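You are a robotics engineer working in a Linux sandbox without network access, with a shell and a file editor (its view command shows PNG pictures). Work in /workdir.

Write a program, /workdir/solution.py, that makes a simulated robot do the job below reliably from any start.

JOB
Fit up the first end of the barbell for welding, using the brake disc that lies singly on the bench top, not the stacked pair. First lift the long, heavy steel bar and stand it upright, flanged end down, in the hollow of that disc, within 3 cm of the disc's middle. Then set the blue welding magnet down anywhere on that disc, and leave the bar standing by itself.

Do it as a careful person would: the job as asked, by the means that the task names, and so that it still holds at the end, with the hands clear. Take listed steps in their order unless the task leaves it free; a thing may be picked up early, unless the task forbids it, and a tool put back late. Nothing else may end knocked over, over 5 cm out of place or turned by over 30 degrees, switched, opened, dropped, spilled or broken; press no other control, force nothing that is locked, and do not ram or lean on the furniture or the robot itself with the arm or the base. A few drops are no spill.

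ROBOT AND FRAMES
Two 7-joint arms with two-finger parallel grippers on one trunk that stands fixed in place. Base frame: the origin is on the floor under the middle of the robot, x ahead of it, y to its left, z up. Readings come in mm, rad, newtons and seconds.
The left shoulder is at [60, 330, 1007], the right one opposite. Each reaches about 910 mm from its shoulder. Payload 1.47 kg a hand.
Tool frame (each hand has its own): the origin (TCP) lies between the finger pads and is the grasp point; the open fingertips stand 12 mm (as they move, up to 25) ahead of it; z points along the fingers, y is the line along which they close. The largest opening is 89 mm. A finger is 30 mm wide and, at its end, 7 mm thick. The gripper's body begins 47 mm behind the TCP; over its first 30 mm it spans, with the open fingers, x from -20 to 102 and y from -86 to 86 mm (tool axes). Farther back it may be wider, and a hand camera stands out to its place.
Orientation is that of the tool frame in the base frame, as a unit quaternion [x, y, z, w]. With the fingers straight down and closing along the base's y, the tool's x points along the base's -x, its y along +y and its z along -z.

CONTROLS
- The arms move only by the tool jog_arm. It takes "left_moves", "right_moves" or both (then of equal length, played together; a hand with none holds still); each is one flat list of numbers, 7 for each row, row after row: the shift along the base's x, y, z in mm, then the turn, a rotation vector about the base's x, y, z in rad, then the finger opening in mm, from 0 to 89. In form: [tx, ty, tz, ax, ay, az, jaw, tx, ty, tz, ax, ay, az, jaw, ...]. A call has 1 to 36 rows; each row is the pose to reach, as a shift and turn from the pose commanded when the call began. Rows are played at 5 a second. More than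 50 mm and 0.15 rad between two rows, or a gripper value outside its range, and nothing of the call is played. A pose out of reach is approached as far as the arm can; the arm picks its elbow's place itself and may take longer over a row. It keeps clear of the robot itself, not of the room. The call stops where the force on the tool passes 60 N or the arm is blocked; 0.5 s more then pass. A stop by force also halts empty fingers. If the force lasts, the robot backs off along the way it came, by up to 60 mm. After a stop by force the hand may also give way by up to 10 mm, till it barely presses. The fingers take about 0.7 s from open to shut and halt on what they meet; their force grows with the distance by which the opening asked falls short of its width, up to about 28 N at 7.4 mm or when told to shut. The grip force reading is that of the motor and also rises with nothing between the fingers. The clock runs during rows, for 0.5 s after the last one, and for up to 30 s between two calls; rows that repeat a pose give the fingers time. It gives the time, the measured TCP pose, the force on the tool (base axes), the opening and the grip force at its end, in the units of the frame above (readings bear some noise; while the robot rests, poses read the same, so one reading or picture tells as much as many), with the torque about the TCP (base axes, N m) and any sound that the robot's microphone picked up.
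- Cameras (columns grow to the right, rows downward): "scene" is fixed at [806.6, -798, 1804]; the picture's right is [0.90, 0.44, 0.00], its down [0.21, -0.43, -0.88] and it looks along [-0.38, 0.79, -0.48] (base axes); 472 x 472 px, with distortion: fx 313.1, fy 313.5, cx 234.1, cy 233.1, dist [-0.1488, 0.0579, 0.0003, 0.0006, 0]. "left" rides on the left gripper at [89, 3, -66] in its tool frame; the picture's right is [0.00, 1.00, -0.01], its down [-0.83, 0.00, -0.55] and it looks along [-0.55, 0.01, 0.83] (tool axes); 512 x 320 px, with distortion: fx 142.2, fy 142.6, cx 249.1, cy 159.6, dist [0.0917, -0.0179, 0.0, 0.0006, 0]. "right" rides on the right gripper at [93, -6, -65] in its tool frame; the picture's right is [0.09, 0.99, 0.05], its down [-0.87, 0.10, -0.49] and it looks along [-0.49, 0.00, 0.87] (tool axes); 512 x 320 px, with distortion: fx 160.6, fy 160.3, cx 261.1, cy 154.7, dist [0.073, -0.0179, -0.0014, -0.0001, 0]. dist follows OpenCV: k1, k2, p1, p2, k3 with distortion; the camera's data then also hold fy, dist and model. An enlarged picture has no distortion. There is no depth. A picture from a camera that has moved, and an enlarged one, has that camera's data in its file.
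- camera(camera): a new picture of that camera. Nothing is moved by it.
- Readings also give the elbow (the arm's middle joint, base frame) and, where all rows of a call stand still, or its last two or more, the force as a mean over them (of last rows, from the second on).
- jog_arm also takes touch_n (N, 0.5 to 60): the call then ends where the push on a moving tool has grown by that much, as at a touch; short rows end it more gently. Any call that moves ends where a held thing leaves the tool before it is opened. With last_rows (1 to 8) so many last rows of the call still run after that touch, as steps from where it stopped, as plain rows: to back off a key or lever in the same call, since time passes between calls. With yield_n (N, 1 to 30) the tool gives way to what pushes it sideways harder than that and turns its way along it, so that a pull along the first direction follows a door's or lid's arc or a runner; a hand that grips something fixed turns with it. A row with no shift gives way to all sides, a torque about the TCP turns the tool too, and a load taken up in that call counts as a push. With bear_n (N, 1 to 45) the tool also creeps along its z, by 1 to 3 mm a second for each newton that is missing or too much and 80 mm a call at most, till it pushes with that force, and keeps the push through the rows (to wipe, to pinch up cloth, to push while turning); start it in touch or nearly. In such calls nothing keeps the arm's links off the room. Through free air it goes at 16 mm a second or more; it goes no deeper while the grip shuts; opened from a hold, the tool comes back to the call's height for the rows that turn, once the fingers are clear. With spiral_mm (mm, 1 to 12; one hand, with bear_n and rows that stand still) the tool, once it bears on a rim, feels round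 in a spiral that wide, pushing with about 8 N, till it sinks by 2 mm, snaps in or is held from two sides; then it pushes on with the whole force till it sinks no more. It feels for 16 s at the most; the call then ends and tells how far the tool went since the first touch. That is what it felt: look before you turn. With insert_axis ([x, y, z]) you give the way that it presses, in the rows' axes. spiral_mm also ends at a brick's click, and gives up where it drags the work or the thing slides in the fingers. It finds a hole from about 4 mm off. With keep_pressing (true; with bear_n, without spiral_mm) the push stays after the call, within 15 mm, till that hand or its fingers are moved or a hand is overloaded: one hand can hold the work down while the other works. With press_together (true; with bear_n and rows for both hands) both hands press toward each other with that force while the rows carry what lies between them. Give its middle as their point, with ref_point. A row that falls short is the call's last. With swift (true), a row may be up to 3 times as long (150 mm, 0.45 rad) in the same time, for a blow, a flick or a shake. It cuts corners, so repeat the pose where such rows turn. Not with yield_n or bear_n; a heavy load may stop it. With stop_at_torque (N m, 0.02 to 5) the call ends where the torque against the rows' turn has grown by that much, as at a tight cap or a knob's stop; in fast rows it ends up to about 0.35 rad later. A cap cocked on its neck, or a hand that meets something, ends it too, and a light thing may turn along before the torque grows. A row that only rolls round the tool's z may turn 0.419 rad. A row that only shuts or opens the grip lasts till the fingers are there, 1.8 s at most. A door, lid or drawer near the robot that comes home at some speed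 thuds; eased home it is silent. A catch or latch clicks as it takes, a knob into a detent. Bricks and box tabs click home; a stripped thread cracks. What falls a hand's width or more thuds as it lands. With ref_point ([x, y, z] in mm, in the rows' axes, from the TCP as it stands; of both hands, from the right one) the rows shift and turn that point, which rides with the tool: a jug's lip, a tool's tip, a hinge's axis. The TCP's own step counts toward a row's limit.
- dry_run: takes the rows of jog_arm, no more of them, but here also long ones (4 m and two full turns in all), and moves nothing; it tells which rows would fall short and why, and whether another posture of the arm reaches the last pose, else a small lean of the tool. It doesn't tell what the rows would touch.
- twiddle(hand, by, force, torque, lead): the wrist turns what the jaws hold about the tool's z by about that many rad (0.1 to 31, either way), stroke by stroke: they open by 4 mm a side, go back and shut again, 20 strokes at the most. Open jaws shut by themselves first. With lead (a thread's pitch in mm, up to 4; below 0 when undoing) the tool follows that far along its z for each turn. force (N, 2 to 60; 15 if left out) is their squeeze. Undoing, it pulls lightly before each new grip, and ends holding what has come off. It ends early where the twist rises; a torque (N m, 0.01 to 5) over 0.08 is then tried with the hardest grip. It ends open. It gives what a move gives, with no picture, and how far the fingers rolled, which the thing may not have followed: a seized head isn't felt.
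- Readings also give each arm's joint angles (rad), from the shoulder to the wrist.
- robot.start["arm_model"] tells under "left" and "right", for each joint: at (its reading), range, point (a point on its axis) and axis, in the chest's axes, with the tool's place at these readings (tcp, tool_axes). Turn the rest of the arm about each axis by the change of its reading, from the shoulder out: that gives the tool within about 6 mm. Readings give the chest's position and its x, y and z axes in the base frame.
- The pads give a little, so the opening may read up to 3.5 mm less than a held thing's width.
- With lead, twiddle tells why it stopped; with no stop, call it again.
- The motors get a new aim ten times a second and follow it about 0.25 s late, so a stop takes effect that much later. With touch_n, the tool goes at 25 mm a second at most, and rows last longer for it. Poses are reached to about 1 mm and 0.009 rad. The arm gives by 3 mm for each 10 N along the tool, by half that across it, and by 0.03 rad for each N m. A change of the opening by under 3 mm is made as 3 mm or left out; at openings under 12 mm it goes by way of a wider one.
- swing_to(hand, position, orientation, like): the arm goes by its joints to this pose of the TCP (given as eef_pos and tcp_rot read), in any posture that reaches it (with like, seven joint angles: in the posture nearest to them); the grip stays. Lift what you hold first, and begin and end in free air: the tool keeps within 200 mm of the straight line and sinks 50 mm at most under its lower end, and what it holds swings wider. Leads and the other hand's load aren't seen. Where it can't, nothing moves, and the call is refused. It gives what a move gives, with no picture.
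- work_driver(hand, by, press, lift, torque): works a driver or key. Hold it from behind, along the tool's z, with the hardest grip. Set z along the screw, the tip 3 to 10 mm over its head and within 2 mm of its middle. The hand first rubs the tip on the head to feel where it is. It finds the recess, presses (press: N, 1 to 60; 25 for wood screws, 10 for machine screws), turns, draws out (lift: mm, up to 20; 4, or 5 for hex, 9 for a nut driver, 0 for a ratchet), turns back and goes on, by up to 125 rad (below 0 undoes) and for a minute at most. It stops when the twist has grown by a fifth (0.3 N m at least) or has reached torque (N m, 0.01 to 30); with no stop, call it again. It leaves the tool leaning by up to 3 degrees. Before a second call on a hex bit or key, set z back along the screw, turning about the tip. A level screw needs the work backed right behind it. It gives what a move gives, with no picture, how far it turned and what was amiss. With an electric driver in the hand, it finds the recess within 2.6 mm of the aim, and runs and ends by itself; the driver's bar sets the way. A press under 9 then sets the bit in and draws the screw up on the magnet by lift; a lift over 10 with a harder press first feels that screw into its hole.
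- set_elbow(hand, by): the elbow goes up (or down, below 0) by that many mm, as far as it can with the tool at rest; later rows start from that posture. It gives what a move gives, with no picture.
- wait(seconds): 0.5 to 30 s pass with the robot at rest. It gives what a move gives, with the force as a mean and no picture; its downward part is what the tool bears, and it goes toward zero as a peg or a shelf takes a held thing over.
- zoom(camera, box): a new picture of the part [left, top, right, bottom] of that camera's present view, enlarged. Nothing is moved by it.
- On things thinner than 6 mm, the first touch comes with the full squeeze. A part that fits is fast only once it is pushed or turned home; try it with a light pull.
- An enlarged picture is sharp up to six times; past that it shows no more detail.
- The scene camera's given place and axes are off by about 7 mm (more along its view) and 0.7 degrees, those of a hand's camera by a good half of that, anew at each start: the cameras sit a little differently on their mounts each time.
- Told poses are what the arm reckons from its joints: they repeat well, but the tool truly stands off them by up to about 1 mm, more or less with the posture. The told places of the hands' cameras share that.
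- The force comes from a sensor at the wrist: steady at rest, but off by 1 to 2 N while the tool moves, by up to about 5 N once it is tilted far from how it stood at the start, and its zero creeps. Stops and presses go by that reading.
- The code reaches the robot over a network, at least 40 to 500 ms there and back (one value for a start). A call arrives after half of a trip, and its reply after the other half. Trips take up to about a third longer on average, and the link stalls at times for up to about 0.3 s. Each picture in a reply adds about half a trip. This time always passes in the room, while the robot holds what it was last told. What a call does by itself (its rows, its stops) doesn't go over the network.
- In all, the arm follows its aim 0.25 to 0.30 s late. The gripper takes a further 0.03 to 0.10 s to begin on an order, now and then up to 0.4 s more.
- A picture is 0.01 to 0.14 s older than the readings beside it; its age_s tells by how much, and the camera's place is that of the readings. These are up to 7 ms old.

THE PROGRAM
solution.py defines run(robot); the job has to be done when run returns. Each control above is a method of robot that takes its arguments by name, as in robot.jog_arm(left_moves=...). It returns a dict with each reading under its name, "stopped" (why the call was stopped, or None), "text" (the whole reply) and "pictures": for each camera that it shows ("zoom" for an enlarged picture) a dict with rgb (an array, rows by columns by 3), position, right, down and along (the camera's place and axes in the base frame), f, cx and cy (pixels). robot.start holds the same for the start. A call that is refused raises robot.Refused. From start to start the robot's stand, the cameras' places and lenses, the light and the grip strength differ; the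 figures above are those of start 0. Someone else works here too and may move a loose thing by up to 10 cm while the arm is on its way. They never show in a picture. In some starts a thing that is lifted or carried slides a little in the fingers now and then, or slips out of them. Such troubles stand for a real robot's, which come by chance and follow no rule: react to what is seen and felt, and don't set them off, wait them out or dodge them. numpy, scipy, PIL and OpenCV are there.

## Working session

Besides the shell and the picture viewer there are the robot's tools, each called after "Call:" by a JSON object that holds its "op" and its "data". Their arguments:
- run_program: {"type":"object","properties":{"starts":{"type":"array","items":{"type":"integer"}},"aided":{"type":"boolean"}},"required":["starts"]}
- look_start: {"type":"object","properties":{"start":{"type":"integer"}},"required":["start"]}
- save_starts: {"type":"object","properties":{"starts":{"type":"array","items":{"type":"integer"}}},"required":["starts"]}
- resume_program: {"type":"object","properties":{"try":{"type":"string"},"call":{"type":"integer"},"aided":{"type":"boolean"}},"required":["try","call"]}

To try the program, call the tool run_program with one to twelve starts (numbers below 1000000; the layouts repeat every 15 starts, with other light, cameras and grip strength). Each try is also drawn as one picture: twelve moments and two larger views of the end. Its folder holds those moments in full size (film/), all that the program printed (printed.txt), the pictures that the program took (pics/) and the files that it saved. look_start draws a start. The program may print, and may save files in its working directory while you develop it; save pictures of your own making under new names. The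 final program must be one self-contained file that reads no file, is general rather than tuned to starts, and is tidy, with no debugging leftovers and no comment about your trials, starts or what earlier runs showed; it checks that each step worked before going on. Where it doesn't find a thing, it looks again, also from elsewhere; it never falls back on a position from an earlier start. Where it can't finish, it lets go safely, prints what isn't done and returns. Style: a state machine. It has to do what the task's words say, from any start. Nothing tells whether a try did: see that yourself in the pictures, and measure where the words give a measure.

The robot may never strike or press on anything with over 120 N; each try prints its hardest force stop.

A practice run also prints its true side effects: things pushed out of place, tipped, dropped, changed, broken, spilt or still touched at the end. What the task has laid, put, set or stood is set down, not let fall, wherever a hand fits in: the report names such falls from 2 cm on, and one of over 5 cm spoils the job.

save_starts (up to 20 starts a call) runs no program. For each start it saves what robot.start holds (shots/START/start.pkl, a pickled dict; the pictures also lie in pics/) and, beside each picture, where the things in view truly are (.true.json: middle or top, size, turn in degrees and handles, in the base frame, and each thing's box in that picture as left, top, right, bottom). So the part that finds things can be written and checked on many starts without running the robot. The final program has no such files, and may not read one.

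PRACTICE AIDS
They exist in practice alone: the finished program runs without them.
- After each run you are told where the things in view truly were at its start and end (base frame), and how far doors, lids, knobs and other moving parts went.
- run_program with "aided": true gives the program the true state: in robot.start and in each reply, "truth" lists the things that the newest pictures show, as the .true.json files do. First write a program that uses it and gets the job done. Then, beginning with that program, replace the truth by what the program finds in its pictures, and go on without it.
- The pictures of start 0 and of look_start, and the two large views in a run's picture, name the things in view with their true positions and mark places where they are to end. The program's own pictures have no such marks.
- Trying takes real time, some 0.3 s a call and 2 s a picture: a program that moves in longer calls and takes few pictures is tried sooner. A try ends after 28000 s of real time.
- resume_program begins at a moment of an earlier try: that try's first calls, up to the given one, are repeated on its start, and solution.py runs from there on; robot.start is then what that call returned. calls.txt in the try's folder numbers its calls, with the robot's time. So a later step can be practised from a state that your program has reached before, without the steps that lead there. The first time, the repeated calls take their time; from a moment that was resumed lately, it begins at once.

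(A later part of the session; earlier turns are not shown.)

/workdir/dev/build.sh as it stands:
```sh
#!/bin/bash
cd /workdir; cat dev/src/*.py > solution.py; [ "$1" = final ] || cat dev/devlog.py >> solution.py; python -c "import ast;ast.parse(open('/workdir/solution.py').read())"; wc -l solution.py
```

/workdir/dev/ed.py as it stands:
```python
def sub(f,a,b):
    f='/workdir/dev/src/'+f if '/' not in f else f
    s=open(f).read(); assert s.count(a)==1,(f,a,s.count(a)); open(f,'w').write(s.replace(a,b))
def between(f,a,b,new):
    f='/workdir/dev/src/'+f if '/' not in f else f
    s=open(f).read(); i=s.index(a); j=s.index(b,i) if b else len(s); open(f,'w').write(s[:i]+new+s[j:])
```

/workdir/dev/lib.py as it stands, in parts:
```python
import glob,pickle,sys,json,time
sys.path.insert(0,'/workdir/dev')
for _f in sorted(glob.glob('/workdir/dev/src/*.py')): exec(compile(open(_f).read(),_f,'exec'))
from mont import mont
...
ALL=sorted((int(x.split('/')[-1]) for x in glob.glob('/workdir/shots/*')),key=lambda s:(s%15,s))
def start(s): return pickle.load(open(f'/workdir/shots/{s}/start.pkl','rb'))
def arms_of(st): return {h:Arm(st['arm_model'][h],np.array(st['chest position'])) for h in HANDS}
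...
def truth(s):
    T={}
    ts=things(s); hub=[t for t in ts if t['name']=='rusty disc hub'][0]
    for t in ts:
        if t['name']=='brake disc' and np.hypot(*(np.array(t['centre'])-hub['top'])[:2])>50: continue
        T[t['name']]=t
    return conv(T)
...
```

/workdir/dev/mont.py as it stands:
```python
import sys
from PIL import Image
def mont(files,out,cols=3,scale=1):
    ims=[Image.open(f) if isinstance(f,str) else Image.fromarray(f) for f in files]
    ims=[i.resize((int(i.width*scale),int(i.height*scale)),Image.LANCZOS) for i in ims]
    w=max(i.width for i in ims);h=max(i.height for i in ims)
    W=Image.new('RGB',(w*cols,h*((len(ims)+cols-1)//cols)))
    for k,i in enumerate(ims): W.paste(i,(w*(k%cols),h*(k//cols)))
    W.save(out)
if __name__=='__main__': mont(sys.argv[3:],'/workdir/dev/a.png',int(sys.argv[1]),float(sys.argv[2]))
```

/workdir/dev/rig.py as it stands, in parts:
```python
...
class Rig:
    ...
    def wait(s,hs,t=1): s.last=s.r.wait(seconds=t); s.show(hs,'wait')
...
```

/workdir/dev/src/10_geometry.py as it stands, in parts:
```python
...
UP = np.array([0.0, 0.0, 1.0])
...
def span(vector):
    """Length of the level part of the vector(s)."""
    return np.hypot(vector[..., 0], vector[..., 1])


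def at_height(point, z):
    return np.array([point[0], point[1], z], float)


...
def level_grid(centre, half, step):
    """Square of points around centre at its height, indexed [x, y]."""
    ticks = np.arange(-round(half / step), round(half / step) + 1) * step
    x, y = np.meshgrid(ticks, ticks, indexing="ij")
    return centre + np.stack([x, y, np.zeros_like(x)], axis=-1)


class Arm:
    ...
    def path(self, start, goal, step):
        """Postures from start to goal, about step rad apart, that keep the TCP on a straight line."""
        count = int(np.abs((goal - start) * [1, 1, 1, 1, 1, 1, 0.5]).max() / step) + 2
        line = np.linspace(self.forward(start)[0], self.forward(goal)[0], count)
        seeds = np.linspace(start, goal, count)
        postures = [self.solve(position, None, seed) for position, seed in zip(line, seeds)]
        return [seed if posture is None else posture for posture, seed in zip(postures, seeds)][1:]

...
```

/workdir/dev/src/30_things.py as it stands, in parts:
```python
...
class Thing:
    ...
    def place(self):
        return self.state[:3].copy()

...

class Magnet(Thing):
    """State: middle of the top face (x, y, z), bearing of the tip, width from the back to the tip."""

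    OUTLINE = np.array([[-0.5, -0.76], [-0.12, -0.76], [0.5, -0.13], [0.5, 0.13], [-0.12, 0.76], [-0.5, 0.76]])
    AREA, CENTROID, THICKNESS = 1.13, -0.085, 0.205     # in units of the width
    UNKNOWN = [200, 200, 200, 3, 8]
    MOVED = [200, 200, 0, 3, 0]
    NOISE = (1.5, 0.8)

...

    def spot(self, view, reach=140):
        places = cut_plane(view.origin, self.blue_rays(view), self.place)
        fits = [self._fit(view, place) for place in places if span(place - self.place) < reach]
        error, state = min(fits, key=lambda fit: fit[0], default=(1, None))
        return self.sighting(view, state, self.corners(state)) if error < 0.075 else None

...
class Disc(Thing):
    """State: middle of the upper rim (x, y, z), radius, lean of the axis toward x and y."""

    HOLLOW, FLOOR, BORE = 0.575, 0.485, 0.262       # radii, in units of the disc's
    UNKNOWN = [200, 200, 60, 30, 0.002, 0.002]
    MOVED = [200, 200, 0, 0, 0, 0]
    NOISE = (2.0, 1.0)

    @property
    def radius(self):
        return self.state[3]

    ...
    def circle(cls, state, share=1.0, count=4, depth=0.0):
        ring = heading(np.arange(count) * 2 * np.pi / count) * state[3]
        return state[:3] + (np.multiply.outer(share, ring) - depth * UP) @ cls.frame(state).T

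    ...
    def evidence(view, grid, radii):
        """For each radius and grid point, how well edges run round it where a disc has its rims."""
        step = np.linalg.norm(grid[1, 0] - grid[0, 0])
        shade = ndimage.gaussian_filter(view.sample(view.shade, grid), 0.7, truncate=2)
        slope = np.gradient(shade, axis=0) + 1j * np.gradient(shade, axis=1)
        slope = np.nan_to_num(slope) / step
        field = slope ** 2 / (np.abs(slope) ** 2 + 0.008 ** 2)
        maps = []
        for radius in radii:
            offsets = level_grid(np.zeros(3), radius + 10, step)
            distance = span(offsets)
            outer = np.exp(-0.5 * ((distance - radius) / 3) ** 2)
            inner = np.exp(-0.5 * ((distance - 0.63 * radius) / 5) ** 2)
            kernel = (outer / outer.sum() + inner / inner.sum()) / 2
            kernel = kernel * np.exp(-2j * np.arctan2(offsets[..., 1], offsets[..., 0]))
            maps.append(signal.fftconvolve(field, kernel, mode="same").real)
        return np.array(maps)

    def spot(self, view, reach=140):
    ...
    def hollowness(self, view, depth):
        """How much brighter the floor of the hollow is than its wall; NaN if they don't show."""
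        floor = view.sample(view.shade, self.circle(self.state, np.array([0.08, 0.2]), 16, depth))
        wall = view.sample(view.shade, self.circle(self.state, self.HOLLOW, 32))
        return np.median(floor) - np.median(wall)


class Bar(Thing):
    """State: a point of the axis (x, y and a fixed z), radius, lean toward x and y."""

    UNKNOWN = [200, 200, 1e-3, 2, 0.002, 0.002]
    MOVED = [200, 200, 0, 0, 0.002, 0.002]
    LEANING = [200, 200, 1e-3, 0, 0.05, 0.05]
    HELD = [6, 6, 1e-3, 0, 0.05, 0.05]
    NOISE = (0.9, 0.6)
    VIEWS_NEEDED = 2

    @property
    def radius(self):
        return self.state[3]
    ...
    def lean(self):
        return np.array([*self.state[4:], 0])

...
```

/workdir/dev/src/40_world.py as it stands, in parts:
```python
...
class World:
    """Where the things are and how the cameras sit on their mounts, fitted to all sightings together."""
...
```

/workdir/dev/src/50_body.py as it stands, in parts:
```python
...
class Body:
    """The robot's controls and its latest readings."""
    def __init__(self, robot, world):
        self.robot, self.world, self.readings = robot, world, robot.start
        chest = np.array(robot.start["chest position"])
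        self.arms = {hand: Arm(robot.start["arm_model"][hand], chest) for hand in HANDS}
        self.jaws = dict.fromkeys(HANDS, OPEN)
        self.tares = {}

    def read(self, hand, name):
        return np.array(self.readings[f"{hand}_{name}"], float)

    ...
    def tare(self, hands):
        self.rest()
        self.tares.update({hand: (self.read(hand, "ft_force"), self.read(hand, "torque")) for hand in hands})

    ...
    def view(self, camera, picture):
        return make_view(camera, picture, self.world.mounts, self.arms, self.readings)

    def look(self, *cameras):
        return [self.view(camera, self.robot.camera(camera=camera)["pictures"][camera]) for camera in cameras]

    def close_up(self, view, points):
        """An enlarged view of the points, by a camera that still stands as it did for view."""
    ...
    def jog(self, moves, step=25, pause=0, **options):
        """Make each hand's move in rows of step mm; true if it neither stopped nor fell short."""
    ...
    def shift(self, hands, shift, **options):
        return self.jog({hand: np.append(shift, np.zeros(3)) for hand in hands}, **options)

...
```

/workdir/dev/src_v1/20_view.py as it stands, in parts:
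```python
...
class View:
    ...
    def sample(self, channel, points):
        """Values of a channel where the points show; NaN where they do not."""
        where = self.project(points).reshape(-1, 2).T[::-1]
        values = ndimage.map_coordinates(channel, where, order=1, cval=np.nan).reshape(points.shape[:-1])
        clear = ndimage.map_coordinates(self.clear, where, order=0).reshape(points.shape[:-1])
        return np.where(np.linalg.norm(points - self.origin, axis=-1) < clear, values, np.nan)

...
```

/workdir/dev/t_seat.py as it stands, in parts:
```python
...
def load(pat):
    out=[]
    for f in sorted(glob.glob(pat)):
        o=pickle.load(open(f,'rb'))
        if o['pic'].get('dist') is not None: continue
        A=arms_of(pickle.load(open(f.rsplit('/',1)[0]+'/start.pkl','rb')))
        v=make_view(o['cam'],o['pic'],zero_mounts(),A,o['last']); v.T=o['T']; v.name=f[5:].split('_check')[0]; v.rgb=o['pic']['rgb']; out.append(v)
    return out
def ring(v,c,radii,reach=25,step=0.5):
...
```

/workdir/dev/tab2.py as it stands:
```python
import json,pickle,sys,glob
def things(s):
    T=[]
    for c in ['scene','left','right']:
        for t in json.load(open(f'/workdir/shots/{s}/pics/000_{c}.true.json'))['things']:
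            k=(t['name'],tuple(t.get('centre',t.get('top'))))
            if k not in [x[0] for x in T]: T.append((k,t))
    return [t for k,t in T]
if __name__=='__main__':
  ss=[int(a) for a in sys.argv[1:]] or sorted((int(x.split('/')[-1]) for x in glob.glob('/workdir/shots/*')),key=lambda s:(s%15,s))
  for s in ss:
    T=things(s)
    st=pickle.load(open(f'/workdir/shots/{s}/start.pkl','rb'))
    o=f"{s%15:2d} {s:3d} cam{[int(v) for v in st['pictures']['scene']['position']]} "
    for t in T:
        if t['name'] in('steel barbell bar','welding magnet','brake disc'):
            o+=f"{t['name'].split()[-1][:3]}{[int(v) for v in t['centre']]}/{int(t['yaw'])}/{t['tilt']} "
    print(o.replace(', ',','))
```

View /workdir/runs/018_start117/film.png

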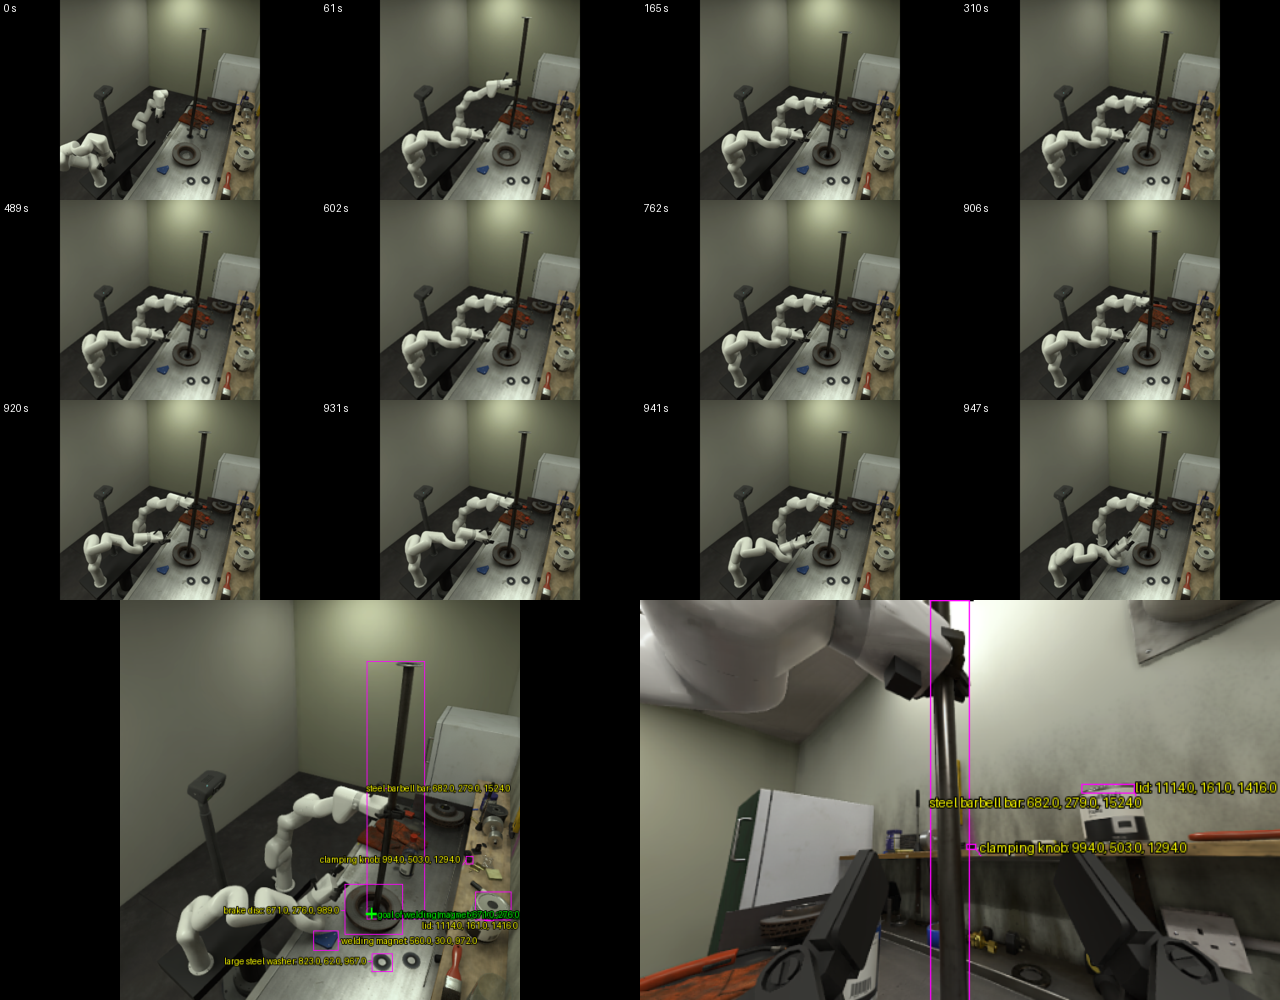

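```bash
cd /workdir && cat > dev/t_tab.py <<'E'
import sys; sys.path.insert(0,'/workdir/dev')
from lib import *
for s in ALL:
    T=truth(s); st=start(s); A=arms_of(st)
    d=lambda h,p: span(at_height(p,0)-A[h].shoulder)
    print(s,s%15,'bar',T['bar'],'disc',T['disc'],'mag',T['magnet'][:3],'L %.0f %.0f R %.0f %.0f'%(d('left',T['bar']),d('left',T['disc']),d('right',T['bar']),d('right',T['disc'])))
print(A['left'].shoulder,A['right'].shoulder,A['left'].stretch,A['left'].wrist)
E
python dev/t_tab.py; grep -n "==\|SEAT" runs/018_start117/log.txt | head -30; sed -n 20,135p runs/018_start117/log.txt | cut -c1-190
```

```text
0 0 bar [ 550.  232.  848. 1809.] disc [625.    3.  891.5 118.5] mag [ 546.3 -223.4  861. ] L 499 653 R 746 656
15 0 bar [ 550.  232.  848. 1809.] disc [625.    3.  891.5 118.5] mag [ 546.3 -223.4  861. ] L 500 653 R 746 656
30 0 bar [ 550.  232.  848. 1809.] disc [625.    3.  891.5 118.5] mag [ 546.3 -223.4  861. ] L 500 653 R 746 656
1 1 bar [ 475.  323.  893. 1898.] disc [513.   53.  938.5 134. ] mag [ 380.6 -183.8  908. ] L 415 531 R 774 593
16 1 bar [ 475.  323.  893. 1898.] disc [513.   53.  938.5 134. ] mag [ 380.6 -183.8  908. ] L 415 531 R 774 593
31 1 bar [ 475.  323.  893. 1898.] disc [513.   53.  938.5 134. ] mag [ 380.6 -183.8  908. ] L 415 531 R 774 593
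2 2 bar [ 514.  194.  894. 1902.] disc [538.  -45.  938.5 118.5] mag [ 414.4 -249.3  907. ] L 474 608 R 693 556
17 2 bar [ 514.  194.  894. 1902.] disc [538.  -45.  938.5 118.5] mag [ 414.4 -249.3  907. ] L 474 608 R 693 557
32 2 bar [ 514.  194.  894. 1902.] disc [538.  -45.  938.5 118.5] mag [ 414.4 -249.3  907. ] L 474 607 R 693 556
3 3 bar [ 552.  300.  883. 1891.] disc [593.   62.  928.5 118.5] mag [ 482.4 -150.4  896. ] L 493 597 R 799 661
18 3 bar [ 552.  300.  883. 1891.] disc [593.   62.  928.5 118.5] mag [ 482.4 -150.4  896. ] L 493 596 R 799 661
33 3 bar [ 552.  300.  883. 1891.] disc [593.   62.  928.5 118.5] mag [ 482.4 -150.4  896. ] L 493 597 R 799 662
4 4 bar [ 529.  316.  846. 1818.] disc [587.   85.  890.  117.5] mag [ 495.4 -133.   859. ] L 469 581 R 798 671
19 4 bar [ 529.  316.  846. 1818.] disc [587.   85.  890.  117.5] mag [ 495.4 -133.   859. ] L 469 581 R 798 671
5 5 bar [ 580.  164.  968. 2073.] disc [ 636.  -103.  1018.   134.5] mag [ 520.7 -349.7  983. ] L 546 721 R 717 619
20 5 bar [ 580.  164.  968. 2073.] disc [ 636.  -103.  1018.   134.5] mag [ 520.7 -349.7  983. ] L 546 720 R 717 619
6 6 bar [ 454.  316.  864. 1857.] disc [543.   69.  931.5 131. ] mag [ 433.6 -170.1  879. ] L 394 549 R 757 627
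21 6 bar [ 454.  316.  864. 1857.] disc [542.   67.  931.5 131. ] mag [ 433.6 -170.1  879. ] L 394 549 R 757 625
36 6 bar [ 454.  316.  864. 1857.] disc [542.   67.  931.5 131. ] mag [ 433.6 -170.1  879. ] L 394 549 R 757 625
51 6 bar [ 454.  316.  864. 1857.] disc [542.   66.  931.5 131. ] mag [ 433.6 -170.1  879. ] L 394 550 R 757 624
66 6 bar [ 454.  316.  864. 1857.] disc [542.   66.  931.5 131. ] mag [ 433.6 -170.1  879. ] L 394 550 R 757 624
7 7 bar [ 487.  297.  775. 1655.] disc [540.  62. 814. 119.] mag [ 441.1 -156.6  788. ] L 428 550 R 759 620
22 7 bar [ 487.  297.  775. 1655.] disc [540.  62. 814. 119.] mag [ 441.1 -156.6  788. ] L 428 550 R 759 620
8 8 bar [ 502.  287.  786. 1677.] disc [563.  47. 826. 122.] mag [ 466.7 -180.7  800. ] L 444 577 R 759 628
23 8 bar [ 502.  287.  786. 1677.] disc [563.  47. 826. 122.] mag [ 466.7 -180.7  800. ] L 444 577 R 759 628
9 9 bar [ 480.  276.  914. 1955.] disc [503.   28.  960.5 122.5] mag [ 372.8 -182.8  928. ] L 423 536 R 737 569
24 9 bar [ 480.  276.  914. 1955.] disc [503.   28.  960.5 122.5] mag [ 372.8 -182.8  928. ] L 424 536 R 737 570
10 10 bar [ 560.  187.  787. 1690.] disc [586.  -52.  828.5 118.5] mag [ 463.6 -259.   800. ] L 520 650 R 719 595
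25 10 bar [ 560.  187.  787. 1690.] disc [586.  -52.  828.5 118.5] mag [ 463.6 -259.   800. ] L 520 650 R 719 595
11 11 bar [ 509.  364.  843. 1803.] disc [564.  105.  885.5 130.5] mag [ 453.2 -133.2  857. ] L 450 552 R 827 666
26 11 bar [ 509.  364.  843. 1803.] disc [564.  105.  885.5 130.5] mag [ 453.2 -133.2  857. ] L 450 552 R 826 666
12 12 bar [ 585.  540.  965. 2068.] disc [ 669.   276.  1014.   136.5] mag [577.6  15.7 980. ] L 565 611 R 1016 859
27 12 bar [ 585.  540.  965. 2068.] disc [ 669.   276.  1014.   136.5] mag [577.6  15.7 980. ] L 565 611 R 1016 859
42 12 bar [ 585.  540.  965. 2068.] disc [ 669.   276.  1014.   136.5] mag [577.6  15.7 980. ] L 565 611 R 1016 859
13 13 bar [ 473.  220.  772. 1655.] disc [513. -14. 812. 117.] mag [ 403.2 -224.2  785. ] L 427 569 R 688 552
28 13 bar [ 473.  220.  772. 1655.] disc [513. -14. 812. 117.] mag [ 403.2 -224.2  785. ] L 428 569 R 688 552
14 14 bar [ 250.  739.  999. 2133.] disc [ 495.   615.  1049.5  135.5] mag [ 615.3  368.3 1014. ] L 451 520 R 1086 1040
29 14 bar [ 250.  739.  999. 2133.] disc [ 495.   615.  1049.5  135.5] mag [ 615.3  368.3 1014. ] L 451 520 R 1086 1040
44 14 bar [ 250.  739.  999. 2133.] disc [ 495.   615.  1049.5  135.5] mag [ 615.3  368.3 1014. ] L 451 520 R 1086 1040
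59 14 bar [ 250.  739.  999. 2133.] disc [ 495.   615.  1049.5  135.5] mag [ 615.3  368.3 1014. ] L 451 520 R 1086 1040
[  59.9  330.  1006.8] [  59.9 -330.  1006.8] 628.7311740776192 [ -76.     0.1 -246.8]
1:== survey pic 0
14:== plan_holds pic 5
22:== reach_bar pic 7
33:== grip_bar pic 13
37:== lift_bar pic 13
40:== carry_bar pic 13
77:== lower_bar pic 19
83:== centre_bar pic 19
93:== lower_bar pic 19
101:== plumb_bar pic 19
109:== lower_bar pic 22
111:== check_seat pic 25
119:    SEAT [-14.1   4.8] coarse [-14.2   4.9] true [-16.   3.]
120:== centre_bar pic 31
139:== lower_bar pic 31
160:== lower_bar pic 31
181:== lower_bar pic 31
201:== lower_bar pic 31
202:== plumb_bar pic 31
210:== lower_bar pic 34
212:== check_seat pic 37
219:    SEAT [-15.    0.5] coarse [-15.    0.5] true [-17.  -2.]
220:== centre_bar pic 43
240:== lower_bar pic 43
241:== plumb_bar pic 43
249:== lower_bar pic 46
251:== check_seat pic 49
258:    SEAT [-16.4   1. ] coarse [-16.4   1. ] true [-18.  -1.]
259:== centre_bar pic 55
277:== lower_bar pic 55
    track p7 0.0  magnet[s/6] 577.2 15.3 980.1 -38.7 72.9 c7 0s
{'left': Hold(z=np.float64(1545.4229987482531), pitch=-0.25)} len 1100 bench 965.1492996850919
== reach_bar pic 7
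18 jog_a 35s |l 348 338 1465 F -1.0 -0.2 0.7 T 0.01 0.08 0.01 w88.7  
19 jog_a 36s |l 392 408 1506 F -0.3 -0.6 1.4 T -0.03 0.19 0.06 w88.7  
20 swing 37s |l 392 408 1506 q -0.1 -0.9 -0.1 2.1 -0.1 0.4 0.1  
21 jog_a 39s |l 434 480 1546 F -0.8 0.1 2.0 T -0.10 0.29 -0.07 w88.7  
    track p9 1.3  bar[lr/8] 582.5 536.7 1415.4 15.4 -0.0 0.0 c8 0s
24 jog_a 41s |l 494 502 1546 F -0.4 -0.5 1.9 T -0.12 0.25 0.03 w88.7  
    track p11 0.3  bar[lr/10] 582.5 536.4 1415.4 15.4 -0.0 0.0 c8 0s
27 jog_a 44s |l 541 520 1546 F -0.8 -0.3 1.7 T -0.11 0.25 -0.01 w88.7  
    track p13 0.2  bar[lr/12] 582.3 536.3 1415.4 15.4 -0.0 0.0 c9 0s
30 jog_a 46s |l 582 536 1545 F -0.6 -0.2 1.6 T -0.10 0.25 -0.02 w88.7  
== grip_bar pic 13
31 wait 47s |l 582 536 1545 F -0.7 -0.2 1.6 T -0.10 0.25 -0.02 w88.7  
32 jog_a 48s |l 582 536 1545 F 0.0 0.1 0.0 T 0.01 0.00 -0.02 w42.5  
33 jog_a 49s |l 582 536 1545 F -0.5 1.1 0.0 T -0.03 -0.05 0.03 w31.7 bar(586 538 1517 965 0 0) 
== lift_bar pic 13
34 jog_a 51s |l 586 538 1548 F -0.9 -0.5 -19.3 T 0.13 -0.36 0.02 w31.7 felt 87.2 -258.1 lean 0.6 0.3 bar(589 539 1520 967 0 1) 
35 jog_a 55s |l 588 538 1624 F -0.3 0.7 -19.1 T -0.12 0.52 -0.10 w31.7 felt 96.1 -255.1 lean 1.5 0.6 bar(591 540 1596 1043 0 1) 
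== carry_bar pic 13
36 pic bar(591 540 1597 1044 0 1)
37 pic bar(591 539 1599 1047 0 1)
38 pic bar(592 540 1597 1045 0 0)
    track p16 0.3  disc[rs/11] 667.8 276.3 1012.4 135.6 0.0 -0.0 c10 0s
    gauge_bar p16 True  bar[ls/2] 588.9 536.1 1624.5 15.4 -0.5 -0.7 c10 1s
39 jog_a 58s |l 586 538 1627 F -1.8 0.2 -18.9 T 0.24 -0.51 -0.12 w31.7 felt 60.7 -269.0 lean -1.7 -0.8 bar(590 539 1599 1047 0 0) 
40 dry every row is in reach
41 jog_a 61s |l 592 519 1626 F -0.2 0.5 -18.7 T -0.23 0.65 -0.05 w31.7 felt 71.9 -239.6 lean -0.3 0.1 bar(595 520 1597 1044 0 1) 
42 jog_a 63s |l 598 499 1626 F 1.3 0.5 -18.5 T -0.15 0.56 -0.03 w31.7 felt 59.6 -224.3 lean -0.8 -0.3 bar(601 500 1597 1044 0 1) 
43 jog_a 66s |l 603 480 1626 F 0.5 0.8 -19.0 T -0.12 0.13 -0.11 w31.7 felt 44.1 -200.8 lean -1.8 0.0 bar(607 480 1597 1045 0 1) 
44 jog_a 68s |l 606 460 1627 F 0.2 0.5 -18.3 T 0.00 0.22 -0.06 w31.7 felt 41.5 -187.9 lean -1.7 -0.6 bar(610 461 1597 1045 0 0) 
45 jog_a 71s |l 612 440 1625 F 0.2 0.7 -19.3 T -0.17 0.58 -0.09 w31.7 felt 54.7 -161.5 lean -0.1 -0.0 bar(615 441 1595 1042 0 1) 
46 jog_a 74s |l 613 420 1630 F 0.3 0.1 -19.2 T -0.05 0.09 0.02 w31.7 felt 52.3 -140.0 lean -0.2 0.2 bar(616 421 1600 1047 0 1) 
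47 jog_a 77s |l 620 401 1631 F 0.0 -0.7 -18.3 T -0.05 -0.30 0.12 w31.7 felt 36.2 -122.5 lean -1.0 0.0 bar(624 402 1601 1048 0 1) 
48 jog_a 79s |l 626 383 1630 F 1.0 0.3 -19.7 T 0.02 0.55 0.02 w31.7 felt 39.0 -105.7 lean -0.2 -0.1 bar(629 383 1600 1047 0 1) 
49 jog_a 82s |l 634 363 1630 F 1.0 0.3 -19.8 T 0.07 0.62 0.02 w31.7 felt 36.4 -84.7 lean 0.2 0.0 bar(637 364 1600 1047 0 1) 
50 jog_a 84s |l 640 345 1632 F 0.0 0.2 -18.7 T 0.16 -0.58 0.01 w31.7 felt 9.1 -68.8 lean -1.6 -0.2 bar(644 345 1601 1049 0 0) 
51 jog_a 86s |l 642 335 1631 F 0.4 0.0 -19.3 T 0.19 0.64 0.05 w31.7 felt 27.1 -59.6 lean 0.1 -0.3 bar(645 335 1600 1047 0 1) 
52 jog_a 88s |l 644 330 1632 F 0.4 0.4 -19.1 T 0.11 -0.12 -0.01 w31.7 felt 3.4 -51.8 lean -1.8 -0.0 bar(648 330 1602 1050 0 0) 
53 pic bar(648 331 1601 1048 0 0)
54 pic bar(648 330 1599 1047 0 1)
55 pic bar(648 330 1602 1050 0 0)
    track p19 0.2  disc[rs/13] 668.0 276.3 1012.4 135.8 0.0 0.0 c10 0s
    gauge_bar p19 True  bar[lrs/3] 645.2 328.3 1632.5 15.5 0.9 -0.5 c12 1s
56 jog_a 91s |l 644 330 1630 F -0.1 0.6 -18.5 T 0.04 0.13 -0.06 w31.7 felt 37.6 -50.5 lean 1.4 0.1 bar(648 330 1600 1047 0 1) 
57 dry every row is in reach
58 jog_a 94s |l 657 314 1630 F 0.1 -0.1 -19.5 T 0.24 0.45 0.01 w31.7 felt 32.0 -36.1 lean 1.9 -0.1 bar(660 314 1599 1047 0 1) 
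59 jog_a 96s |l 670 299 1631 F 0.9 0.9 -18.1 T 0.11 0.58 -0.07 w31.7 felt 5.5 -18.5 lean 0.8 0.2 bar(674 299 1600 1048 0 1) 
60 jog_a 98s |l 675 280 1633 F -0.6 -0.2 -18.9 T 0.08 -0.52 0.09 w31.7 felt -3.9 -5.3 lean 0.4 -0.3 bar(680 280 1602 1049 0 1) 
61 jog_a 100s |l 672 275 1630 F 0.8 -0.6 -19.2 T 0.23 0.65 0.12 w31.7 felt 10.3 0.8 lean 1.4 -0.2 bar(676 275 1599 1046 0 1) 
62 jog_a 102s |l 683 275 1631 F 0.7 -0.6 -20.3 T 0.18 0.43 0.10 w31.7 felt -2.2 3.0 lean 1.2 -0.0 bar(687 275 1599 1047 0 1) 
63 jog_a 104s |l 680 278 1631 F 0.3 0.4 -19.7 T 0.18 -0.42 -0.03 w31.7 felt -4.4 -5.2 lean 0.8 -0.4 bar(684 278 1600 1047 0 1) 
64 jog_a 106s |l 676 273 1632 F 0.5 0.0 -18.1 T 0.07 -0.33 0.02 w31.7 felt -10.8 8.3 lean -0.1 0.3 bar(680 273 1601 1047 0 2) 
65 jog_a 108s |l 664 282 1632 F 0.1 0.7 -19.6 T 0.05 -0.57 -0.06 w31.7 felt 6.9 -5.2 lean 0.4 -0.1 bar(669 282 1601 1048 0 1) 
66 jog_a 110s |l 672 276 1630 F 0.5 -0.6 -19.2 T 0.18 0.51 0.09 w31.7 felt 12.8 2.1 lean 1.6 -0.0 bar(676 276 1599 1046 0 1) 
67 jog_a 113s |l 685 278 1630 F 0.0 0.0 -20.2 T 0.20 0.57 0.01 w31.7 felt 1.2 -0.9 lean 1.7 -0.1 bar(689 278 1598 1046 0 1) 
== lower_bar pic 19
68 jog_a 117s |l 680 279 1580 F -0.4 0.3 -11.4 T 0.13 0.07 -0.01 w31.7 felt -13.4 -0.9 lean 0.0 -0.0 bar(685 279 1548 995 0 2) stopped in row 17 (left hand): TOUCH
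69 wait 118s |l 680 279 1580 F -0.1 0.2 -11.4 T 0.10 -0.12 -0.01 w31.7 felt -13.3 -0.8 lean 0.0 0.0  
70 jog_a 120s |l 679 279 1580 F -0.1 0.4 -9.8 T 0.12 -0.09 -0.03 w31.7 felt -12.7 -0.4 lean 0.0 0.0 bar(684 278 1548 995 0 2) 
71 jog_a 121s |l 679 279 1580 F -0.3 0.2 -7.2 T 0.11 -0.10 0.00 w31.7 felt -12.5 -1.5 lean -0.0 -0.1 bar(684 279 1548 995 0 2) 
72 jog_a 122s |l 678 279 1580 F -1.2 0.1 -0.8 T 0.10 -0.06 0.01 w31.7 felt -12.9 -0.6 lean -0.2 0.0 bar(683 279 1548 995 0 2) 
== centre_bar pic 19
73 jog_a 124s |l 680 279 1580 F -0.7 0.1 -5.9 T 0.10 -0.06 0.02 w31.7 felt -13.1 -0.5 lean 0.0 0.0 bar(684 278 1548 995 0 2) 
74 jog_a 126s |l 681 279 1580 F 0.2 -0.1 -13.6 T 0.09 -0.06 0.04 w31.7 felt -11.7 -1.0 lean 0.3 0.0 bar(686 279 1549 996 0 2) 
75 jog_a 127s |l 683 279 1580 F 0.3 0.2 -16.6 T 0.10 -0.03 0.01 w31.7 felt -11.0 -0.7 lean 0.5 -0.0 bar(688 278 1549 996 0 1) 
76 jog_a 129s |l 683 280 1586 F -0.3 0.7 -18.5 T 0.04 -0.41 -0.04 w31.7 felt -16.9 0.5 lean -0.1 0.2 bar(688 279 1555 1001 0 2) 
77 jog_a 133s |l 673 279 1583 F 0.8 0.8 -19.0 T 0.30 0.58 -0.04 w31.7 felt 13.9 -3.3 lean 1.9 -0.2 bar(677 279 1551 999 0 0) 
78 jog_a 137s |l 682 276 1583 F 0.9 -0.5 -18.3 T 0.15 0.45 0.06 w31.7 felt -8.9 -0.3 lean 0.7 -0.2 bar(687 276 1551 998 0 1) 
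79 jog_a 140s |l 676 277 1584 F 1.1 1.2 -18.3 T 0.23 0.44 -0.12 w31.7 felt -1.5 2.9 lean 0.7 0.1 bar(681 276 1552 999 0 1) 
80 jog_a 142s |l 674 279 1584 F 0.5 0.4 -18.8 T 0.11 0.11 0.00 w31.7 felt -7.0 -0.2 lean 0.1 0.1 bar(679 279 1553 1000 0 2) 
81 jog_a 144s |l 670 278 1582 F 0.6 0.0 -19.7 T 0.14 0.53 0.02 w31.7 felt 19.2 -2.1 lean 2.1 -0.2 bar(674 277 1550 997 0 1) 
== lower_bar pic 19
82 jog_a 146s |l 670 278 1565 F 0.6 -0.2 -18.9 T 0.21 0.49 0.05 w31.7 felt 10.9 -1.8 lean 1.4 -0.2 bar(674 278 1533 980 0 0) 
83 wait 147s |l 669 279 1567 F 0.7 0.6 -19.8 T 0.20 0.01 -0.01 w31.7 felt 2.9 -0.8 lean 0.5 -0.0 bar(674 278 1535 982 0 1) 
84 jog_a 150s |l 666 279 1556 F 0.5 -0.5 -11.1 T 0.18 -0.01 0.05 w31.7 felt 0.4 -1.1 lean -0.0 -0.1 bar(671 278 1524 971 0 2) stopped in row 13 (left hand): TOUCH
85 wait 151s |l 665 278 1556 F 0.5 -0.3 -10.5 T 0.16 0.02 0.02 w31.7 felt 0.6 -0.9 lean -0.1 -0.1 bar(670 278 1524 971 0 2) 
86 jog_a 152s |l 665 278 1556 F 0.3 -0.3 -8.5 T 0.19 0.12 0.02 w31.7 felt 1.0 -0.9 lean -0.0 -0.1 bar(671 278 1524 971 0 2) 
87 jog_a 154s |l 664 278 1556 F 0.2 -0.4 -6.2 T 0.18 0.03 0.00 w31.7 felt 0.7 -0.5 lean -0.2 -0.1 bar(669 278 1524 971 0 2) 
88 jog_a 155s |l 664 278 1556 F 0.1 -0.9 0.2 T 0.19 0.06 0.03 w31.7 felt -0.4 -0.1 lean -0.3 -0.1 bar(669 277 1524 971 0 2) 
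== plumb_bar pic 19
89 jog_a 156s |r 524 136 1265 F -0.3 0.4 -0.8 T 0.11 -0.10 -0.04 w88.7 felt 1.3 -0.4 lean -0.2 -0.1  
90 swing 158s |r 524 135 1265 q 0.1 -0.0 0.6 1.8 0.0 0.1 -0.0 felt 1.2 -1.1 lean -0.2 -0.2  
91 jog_a 158s |r 522 135 1266 F -0.2 0.3 -0.3 T 0.07 -0.07 -0.02 w88.7 felt 1.2 -1.1 lean -0.2 -0.2  
92 swing 160s |r 522 135 1265 q 0.1 -0.0 0.6 1.9 0.1 0.1 -0.0 felt 1.3 -1.1 lean -0.2 -0.2  
    track p22 0.1  disc[rs/15] 668.1 276.3 1012.4 135.8 0.0 0.0 c10 0s
    gauge_bar p22 True  bar[lrs/3] 665.2 275.5 1555.9 15.6 -1.6 0.4 c11 1s
96 jog_a 164s |l 681 274 1556 F -0.4 -0.7 3.0 T 0.26 0.10 -0.03 w31.7 felt -0.2 -0.9 lean 1.4 -0.5 bar(685 273 1524 972 0 0) 
== lower_bar pic 22
    gauge_bar p25 True  bar[lrs/3] 682.4 271.4 1555.7 15.6 0.0 -0.0 c11 1s
== check_seat pic 25
100 jog_a 168s |r 583 55 1265 F -0.2 0.5 -0.6 T 0.09 -0.11 -0.02 w88.7 felt -0.2 -1.0 lean 1.4 -0.5  
101 jog_a 169s |r 645 -26 1265 F -0.3 0.4 -0.7 T 0.08 -0.13 -0.02 w88.7 felt -0.2 -1.1 lean 1.4 -0.5 bar(685 274 1524 972 0 0) 
102 swing 170s |r 644 -26 1265 q -0.0 -0.0 0.5 1.8 0.0 0.1 -0.0 felt -0.3 -1.0 lean 1.4 -0.5 bar(685 273 1524 972 0 0) 
105 jog_a 172s |r 585 55 1265 F 0.7 0.0 -1.1 T 0.12 -0.11 0.06 w88.7 felt -0.4 -0.9 lean 1.4 -0.5  
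106 swing 174s |r 586 55 1266 q 0.1 -0.0 0.5 1.8 0.1 0.2 -0.0 felt -0.3 -1.2 lean 1.4 -0.5  
107 jog_a 175s |r 526 135 1265 F 0.4 0.0 -0.8 T 0.12 -0.07 0.05 w88.7 felt -0.4 -1.0 lean 1.4 -0.5  
108 swing 176s |r 526 135 1265 q 0.2 -0.0 0.6 1.8 0.0 0.1 -0.0 felt -0.3 -1.0 lean 1.4 -0.5  
    SEAT [-14.1   4.8] coarse [-14.2   4.9] true [-16.   3.]
== centre_bar pic 31
113 jog_a 179s |l 682 274 1556 F -0.3 -0.4 -4.7 T 0.25 0.01 0.05 w31.7 felt -14.3 5.0 lean 0.1 -0.0 bar(686 273 1524 972 0 0) 
114 jog_a 181s |l 683 274 1556 F 0.3 0.1 -13.8 T 0.25 -0.10 0.03 w31.7 felt -14.2 5.1 lean 0.2 0.0 bar(687 274 1524 972 0 0) 
115 jog_a 182s |l 685 274 1556 F 0.6 0.2 -16.3 T 0.27 -0.07 0.04 w31.7 felt -14.6 5.3 lean 0.4 0.0 bar(689 274 1524 972 0 0) 
116 jog_a 184s |l 686 274 1560 F 0.3 0.4 -18.6 T 0.28 0.18 -0.02 w31.7 felt -10.0 5.8 lean 0.9 0.1 bar(690 274 1528 975 0 1) 
117 jog_a 187s |l 678 281 1562 F 0.7 1.8 -18.2 T 0.12 -0.09 -0.02 w31.7 felt -6.7 0.5 lean 0.5 0.2 bar(682 280 1530 977 0 0) 
118 jog_a 190s |l 673 281 1561 F 0.3 1.7 -18.3 T 0.26 0.05 0.07 w31.7 felt -1.2 -0.8 lean 0.5 0.1 bar(678 281 1529 977 0 0) 
119 jog_a 191s |l 673 280 1559 F 0.6 2.3 -18.2 T 0.16 0.13 -0.07 w31.7 felt -2.6 0.8 lean 0.4 0.2 bar(678 280 1527 975 0 0) 
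120 jog_a 193s |l 671 281 1560 F 0.4 2.5 -18.0 T 0.15 -0.23 -0.14 w31.7 felt -0.2 0.6 lean 0.4 0.2 bar(675 280 1528 975 0 0) 
121 jog_a 195s |l 672 279 1557 F -0.1 -0.4 -19.7 T 0.11 -0.22 0.06 w31.7 felt 4.4 1.0 lean 0.9 0.1 bar(676 278 1525 973 0 0) 
122 jog_a 197s |l 675 280 1557 F 0.8 0.5 -18.9 T 0.17 0.42 0.02 w31.7 felt 4.9 0.9 lean 1.3 0.2 bar(679 279 1524 972 0 1) 
123 jog_a 199s |l 678 281 1556 F 0.3 -0.5 -18.9 T 0.13 0.00 0.09 w31.7 felt 0.5 -0.3 lean 1.1 0.2 bar(682 280 1524 972 0 1) 
124 jog_a 200s |l 678 280 1556 F 0.1 0.0 -16.3 T 0.16 0.11 0.03 w31.7 felt 0.5 -1.0 lean 1.1 -0.0 bar(682 279 1524 972 0 1) 
125 jog_a 202s |l 677 279 1556 F -0.1 0.0 -15.3 T 0.19 0.13 0.05 w31.7 felt 0.5 -0.3 lean 1.0 0.0 bar(681 279 1524 972 0 0) 
126 jog_a 204s |l 676 279 1556 F -0.1 0.1 -14.2 T 0.22 0.17 0.03 w31.7 felt -0.1 0.1 lean 0.9 0.0  
127 jog_a 205s |l 676 279 1556 F -0.2 0.1 -12.2 T 0.19 0.19 0.03 w31.7 felt -1.0 -1.0 lean 0.8 -0.0 bar(680 279 1524 972 0 0) 
```

```bash
cd /workdir && python - <<'E'
import sys; sys.path.insert(0,'dev')
from lib import *
for s in range(15):
    ts=things(s); hub=[t for t in ts if t['name']=='rusty disc hub'][0]; T=truth(s)
    print(s,hub['top'][2]-T['bar'][2],(hub['top'][2]-T['bar'][2])/(T['disc'][2]-T['bar'][2]),hub.get('size'))
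E
cp solution.py dev/sol_018.py
cat > solution.py <<'E'
import numpy as np
from scipy.spatial.transform import Rotation
np.set_printoptions(precision=2,suppress=True,linewidth=200)
def run(robot):
    o=robot.wait(seconds=0.5); R0=Rotation.from_quat(o['left_tcp_rot']); p0=np.array(o['left_eef_pos']); F0=np.array(o['left_ft_force']); T0=np.array(o['left_torque'])
    def show(tag,o):
        r=(Rotation.from_quat(o['left_tcp_rot'])*R0.inv()); p=np.array(o['left_eef_pos'])-p0
        print(tag,f"{o['time']:.1f}",p,'foot',(p+r.apply([0,0,-584]))[:2],'F',np.array(o['left_ft_force'])-F0,'T',np.array(o['left_torque'])-T0)
    def move(d,n,**k):
        s=np.arange(1,n+1)/n; s=0.5-0.5*np.cos(np.pi*s)
        return robot.jog_arm(left_moves=[float(v) for x in s for v in (*(x*np.array(d)),0,0,0,0)],**k)
    show('up',move([0,0,16],24))
    for i in range(10): show('w',robot.wait(seconds=0.5))
    show('w',robot.wait(seconds=10))
    for i in range(4): show('w',robot.wait(seconds=0.5))
    show('side',move([-12,3,0],20))
    for i in range(10): show('w',robot.wait(seconds=0.5))
    for i in range(4): show('z',move([0,0,0],3))
    show('down',move([0,0,-16],24))
    for i in range(2): show('w',robot.wait(seconds=0.5))
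E
```

```text
0 6.0 0.13793103448275862 [72.0, 72.0]
1 6.0 0.13186813186813187 [81.0, 81.0]
2 6.0 0.1348314606741573 [72.0, 72.0]
3 7.0 0.15384615384615385 [72.0, 72.0]
4 6.0 0.13636363636363635 [71.0, 71.0]
5 7.0 0.14 [82.0, 82.0]
6 30.0 0.4444444444444444 [79.0, 79.0]
7 5.0 0.1282051282051282 [72.0, 72.0]
8 6.0 0.15 [74.0, 74.0]
9 7.0 0.15053763440860216 [74.0, 74.0]
10 6.0 0.14457831325301204 [72.0, 72.0]
11 6.0 0.1411764705882353 [79.0, 79.0]
12 7.0 0.14285714285714285 [83.0, 83.0]
13 6.0 0.15 [71.0, 71.0]
14 7.0 0.13861386138613863 [82.0, 82.0]
```

Call:
{"op": "resume_program", "data": {"try": "018_start117", "call": 112}}

```text
start 117: the program ran to its end; ended at 239 s after 35 calls; force stops 0; side effects: bar is still touched; picture: runs/019_start117/film.png
truly, at the start (base frame, mm): steel barbell bar middle [585.0, 540.0, 1516.0], turned -84.0 degrees; rusty disc hub top [669.0, 276.0, 972.0], turned -96.0 degrees; welding magnet middle [560.0, 30.0, 972.0], turned -84.0 degrees; brake disc middle [669.0, 276.0, 989.0], turned -84.0 degrees
truly, at the end (base frame, mm): steel barbell bar middle [674.0, 276.0, 1524.0], turned -104.0 degrees; rusty disc hub top [669.0, 276.0, 972.0], turned -96.0 degrees; welding magnet middle [560.0, 30.0, 972.0], turned -84.0 degrees; brake disc middle [669.0, 276.0, 989.0], turned -84.0 degrees; large steel washer middle [823.0, 62.0, 967.0], turned -82.0 degrees
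0.7 -22.4] T [-0.18  0.38  0.04]
w 190.3 [6.  0.1 3.6] foot [-8.97 -0.02] F [  1.8   1.2 -22. ] T [-0.07  0.5  -0.04]
w 191.4 [4.5 0.6 5.7] foot [-0.55 -2.49] F [  0.1   0.5 -21.9] T [-0.15  0.06  0.11]
w 192.6 [3.7 0.9 7.2] foot [ 1.9  -3.04] F [  0.    1.3 -21.8] T [-0.23 -0.37 -0.01]
w 193.7 [4.6 0.7 6.2] foot [-3.03 -3.  ] F [ -0.2   1.9 -21.9] T [-0.28 -0.4  -0.11]
w 194.8 [5.8 0.2 3.8] foot [-12.55  -2.36] F [  0.   -0.3 -22.4] T [-0.31  0.11  0.17]
w 205.3 [6.3 0.1 4.1] foot [-7.74  0.65] F [  1.1   0.7 -22.5] T [-0.24  0.12  0.02]
w 206.4 [6.  0.5 4.9] foot [-6.43  0.07] F [  1.4   0.9 -21.9] T [-0.24 -0.06 -0.02]
w 207.6 [5.5 0.7 5.6] foot [-3.68 -0.58] F [  0.9   1.1 -23.7] T [-0.28 -0.47  0.  ]
w 208.7 [5.2 0.8 6.1] foot [-2.37 -1.46] F [  0.1   0.9 -22.3] T [-0.28 -0.35  0.04]
w 209.8 [5. 1. 6.] foot [-0.92 -1.13] F [ -0.1   2.  -22.7] T [-0.24 -0.43 -0.1 ]
side 214.7 [-6.8  3.7  5.7] foot [-14.43  -0.  ] F [  1.6   1.3 -22.1] T [-0.29  0.12  0.  ]
w 215.8 [-8.5  4.6  7. ] foot [-6.92  3.08] F [  0.2   1.2 -21.9] T [-0.3  -0.43  0.  ]
w 216.8 [-7.2  3.2  6. ] foot [-18.02   1.99] F [  0.8  -0.5 -22.5] T [-0.26 -0.33  0.19]
w 217.9 [-5.8  2.6  4.2] foot [-24.95   2.64] F [  0.5   1.  -22.1] T [-0.21  0.24 -0.01]
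w 219.1 [-5.5  2.7  3.3] foot [-25.35   3.7 ] F [  1.2   0.7 -22.7] T [-0.15  0.5   0.02]
w 220.2 [-5.8  2.9  4.7] foot [-19.13   2.71] F [  1.3   0.2 -21.8] T [-0.15  0.46  0.08]
w 221.2 [-7.6  4.6  5.5] foot [-9.4   0.66] F [  0.9   1.5 -22.5] T [-0.25 -0.17 -0.03]
w 222.4 [-8.1  5.2  7.1] foot [-9.78  4.35] F [ -0.4   2.7 -21.4] T [-0.2  -0.45 -0.12]
w 223.5 [-6.3  1.5  4.1] foot [-30.37   1.7 ] F [ -0.3  -0.4 -21.9] T [-0.21  0.55  0.1 ]
w 224.6 [-6.5  2.9  4.9] foot [-14.96  -2.93] F [  1.5  -0.9 -22.2] T [-0.23  0.34  0.13]
w 225.7 [-7.9  3.8  6.7] foot [-9.7  -0.14] F [  0.7   1.  -21.6] T [-0.25 -0.13 -0.03]
z 226.9 [-8.2  5.8  7.8] foot [-10.03   1.14] F [  0.4   2.7 -21.4] T [-0.26 -0.33 -0.06]
z 228.3 [-6.4  3.2  4.8] foot [-17.17   3.11] F [  1.4   0.9 -21.8] T [-0.12  0.44 -0.01]
z 229.6 [-5.7  3.   4.1] foot [-21.35   4.04] F [  2.6   1.1 -21.9] T [-0.14  0.52 -0.04]
z 230.8 [-5.3  2.8  3.4] foot [-25.14   4.02] F [  1.5   0.8 -23.3] T [-0.17  0.4   0.02]
down 236.3 [-12.5   3.3   1.2] foot [-15.76   3.82] F [ 0.7 -0.1 -2.7] T [-0.15  0.08  0.01]
w 237.4 [-12.2   3.2   1.2] foot [-15.46   3.72] F [ 0.6 -0.2 -0.7] T [-0.14  0.11  0.02]
w 238.5 [-12.2   3.2   1.2] foot [-15.46   3.72] F [ 0.7 -0.2 -0.8] T [-0.15  0.08  0.01]
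```

```bash
cd /workdir && python - <<'E'
import sys; sys.path.insert(0,'dev')
from ed import *
sub('30_things.py','''class Magnet(Thing):''','''def ring_evidence(view, grid, patterns, contrast):
    """For each pattern of rings (radius, width) and each grid point, how well edges run round it like that."""
    step = np.linalg.norm(grid[1, 0] - grid[0, 0])
    shade = ndimage.gaussian_filter(view.sample(view.shade, grid), max(0.7, 0.5 / step), truncate=2)
    slope = np.nan_to_num(np.gradient(shade, axis=0) + 1j * np.gradient(shade, axis=1)) / step
    field = slope ** 2 / (np.abs(slope) ** 2 + contrast ** 2)
    maps = []
    for pattern in patterns:
        offsets = level_grid(np.zeros(3), max(radius + 3.3 * width for radius, width in pattern), step)
        rings = [np.exp(-0.5 * ((span(offsets) - radius) / width) ** 2) for radius, width in pattern]
        kernel = np.mean([ring / ring.sum() for ring in rings], axis=0)
        kernel = kernel * np.exp(-2j * np.arctan2(offsets[..., 1], offsets[..., 0]))
        maps.append(signal.fftconvolve(field, kernel, mode="same").real)
    return np.array(maps)


class Magnet(Thing):''')
between('30_things.py','''        step = np.linalg.norm(grid[1, 0] - grid[0, 0])
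        shade = ndimage.gaussian_filter(view.sample(view.shade, grid), 0.7, truncate=2)''','''    def spot(self, view, reach=140):
        grid = self.place + level_grid''','''        return ring_evidence(view, grid, [[(radius, 3), (0.63 * radius, 5)] for radius in radii], 0.008)

''')
sub('30_things.py','''    HOLLOW, FLOOR, BORE = 0.575, 0.485, 0.262       # radii, in units of the disc's''','''    HOLLOW, FLOOR, FLANGE = 0.575, 0.485, 0.28      # radii, in units of the disc's; the last is of the bar's foot''')
sub('30_things.py','''        return np.median(floor) - np.median(wall)
''','''        return np.median(floor) - np.median(wall)

    def _sharp_ring(self, view, near, share, reach):
        """Middle of a level ring of about that share of the radius; None if none shows clearly."""
        grid = level_grid(near, 1.1 * share * self.radius + reach, 0.5)
        patterns = [[(radius, 0.8)] for radius in (share + np.linspace(-0.024, 0.024, 11)) * self.radius]
        score = ring_evidence(view, grid, patterns, 0.04).max(axis=0) * (span(grid - near) < reach)
        return grid[np.unravel_index(score.argmax(), score.shape)] if score.max() > 0.45 else None

    def way_to_middle(self, view, bench):
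        """From the flange that lies in the hollow to the hollow's middle; None unless the view shows both."""
        floor = self._sharp_ring(view, at_height(self.place, bench + 0.14 * (self.place[2] - bench)), self.FLOOR, 25)
        flange = None if floor is None else self._sharp_ring(view, floor + 1.5 * UP, self.FLANGE, 28)
        return None if flange is None else at_height(floor - flange, 0)
''')
E
cat > dev/e6.py <<'E'

np.set_printoptions(precision=1,suppress=True,linewidth=200)
import pickle
def run(robot):
    robot.start['arm_model']=MODEL
    w=World(); b=Body(robot,w); b.jaws['left']=0
    T={t['name']:t for t in robot.camera(camera='scene')['truth']}
    hub=np.array(T['rusty disc hub']['top']); disc=Disc([*hub[:2],1014,136.5,0,0],Disc.UNKNOWN)
    base=b.look('right','scene')
    def miss():
        m=[disc.way_to_middle(b.close_up(v,Disc.circle(disc.state,0.9,16,40)),965) for v in base]
        return np.mean([x for x in m if x is not None],axis=0)
    def mid(): return np.array([t for t in robot.camera(camera='scene')['truth'] if t['name'].startswith('steel barb')][0]['centre'])
    H=['left']; b.tare(H); b.tares['left']=(b.tares['left'][0]-[0,0,3],b.tares['left'][1])
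    m=miss(); rng=np.random.default_rng(0)
    for name,L,s1,s2 in (('A',16,1,1),('B',14,1,0.2),('C',10.5,0.4,0.3),('D',9,0.3,0.5)):
        for k in range(6):
            tgt=at_height(rng.uniform(-5,5,2),0); d=m-tgt
            b.shift(H,L*UP,step=1); l1=b.load('left'); b.shift(H,d,step=s1,pause=3); l2=b.load('left'); b.shift(H,-L*UP,step=s2,pause=3); l3=b.load('left')
            m=miss(); lean=at_height(mid()-(hub-m),0)/552
            print(name,'d',d[:2],'err',(m-tgt)[:2],'lean',lean[:2]*57.3,f'{l1:.0f} {l2:.0f} {l3:.0f}')
            b.jog({'left':np.append(-584*lean-0.3*l3*UP,np.cross(lean,UP))},step=2,pause=2)
E
python - <<'E'
import pickle,glob
m=pickle.load(open('/workdir/runs/018_start117/start.pkl','rb'))['arm_model']
open('/workdir/solution.py','w').write(''.join(open(f).read() for f in sorted(glob.glob('/workdir/dev/src/*.py')))+'\nMODEL='+repr(m)+open('/workdir/dev/e6.py').read())
E
```

```text
(no output)
```

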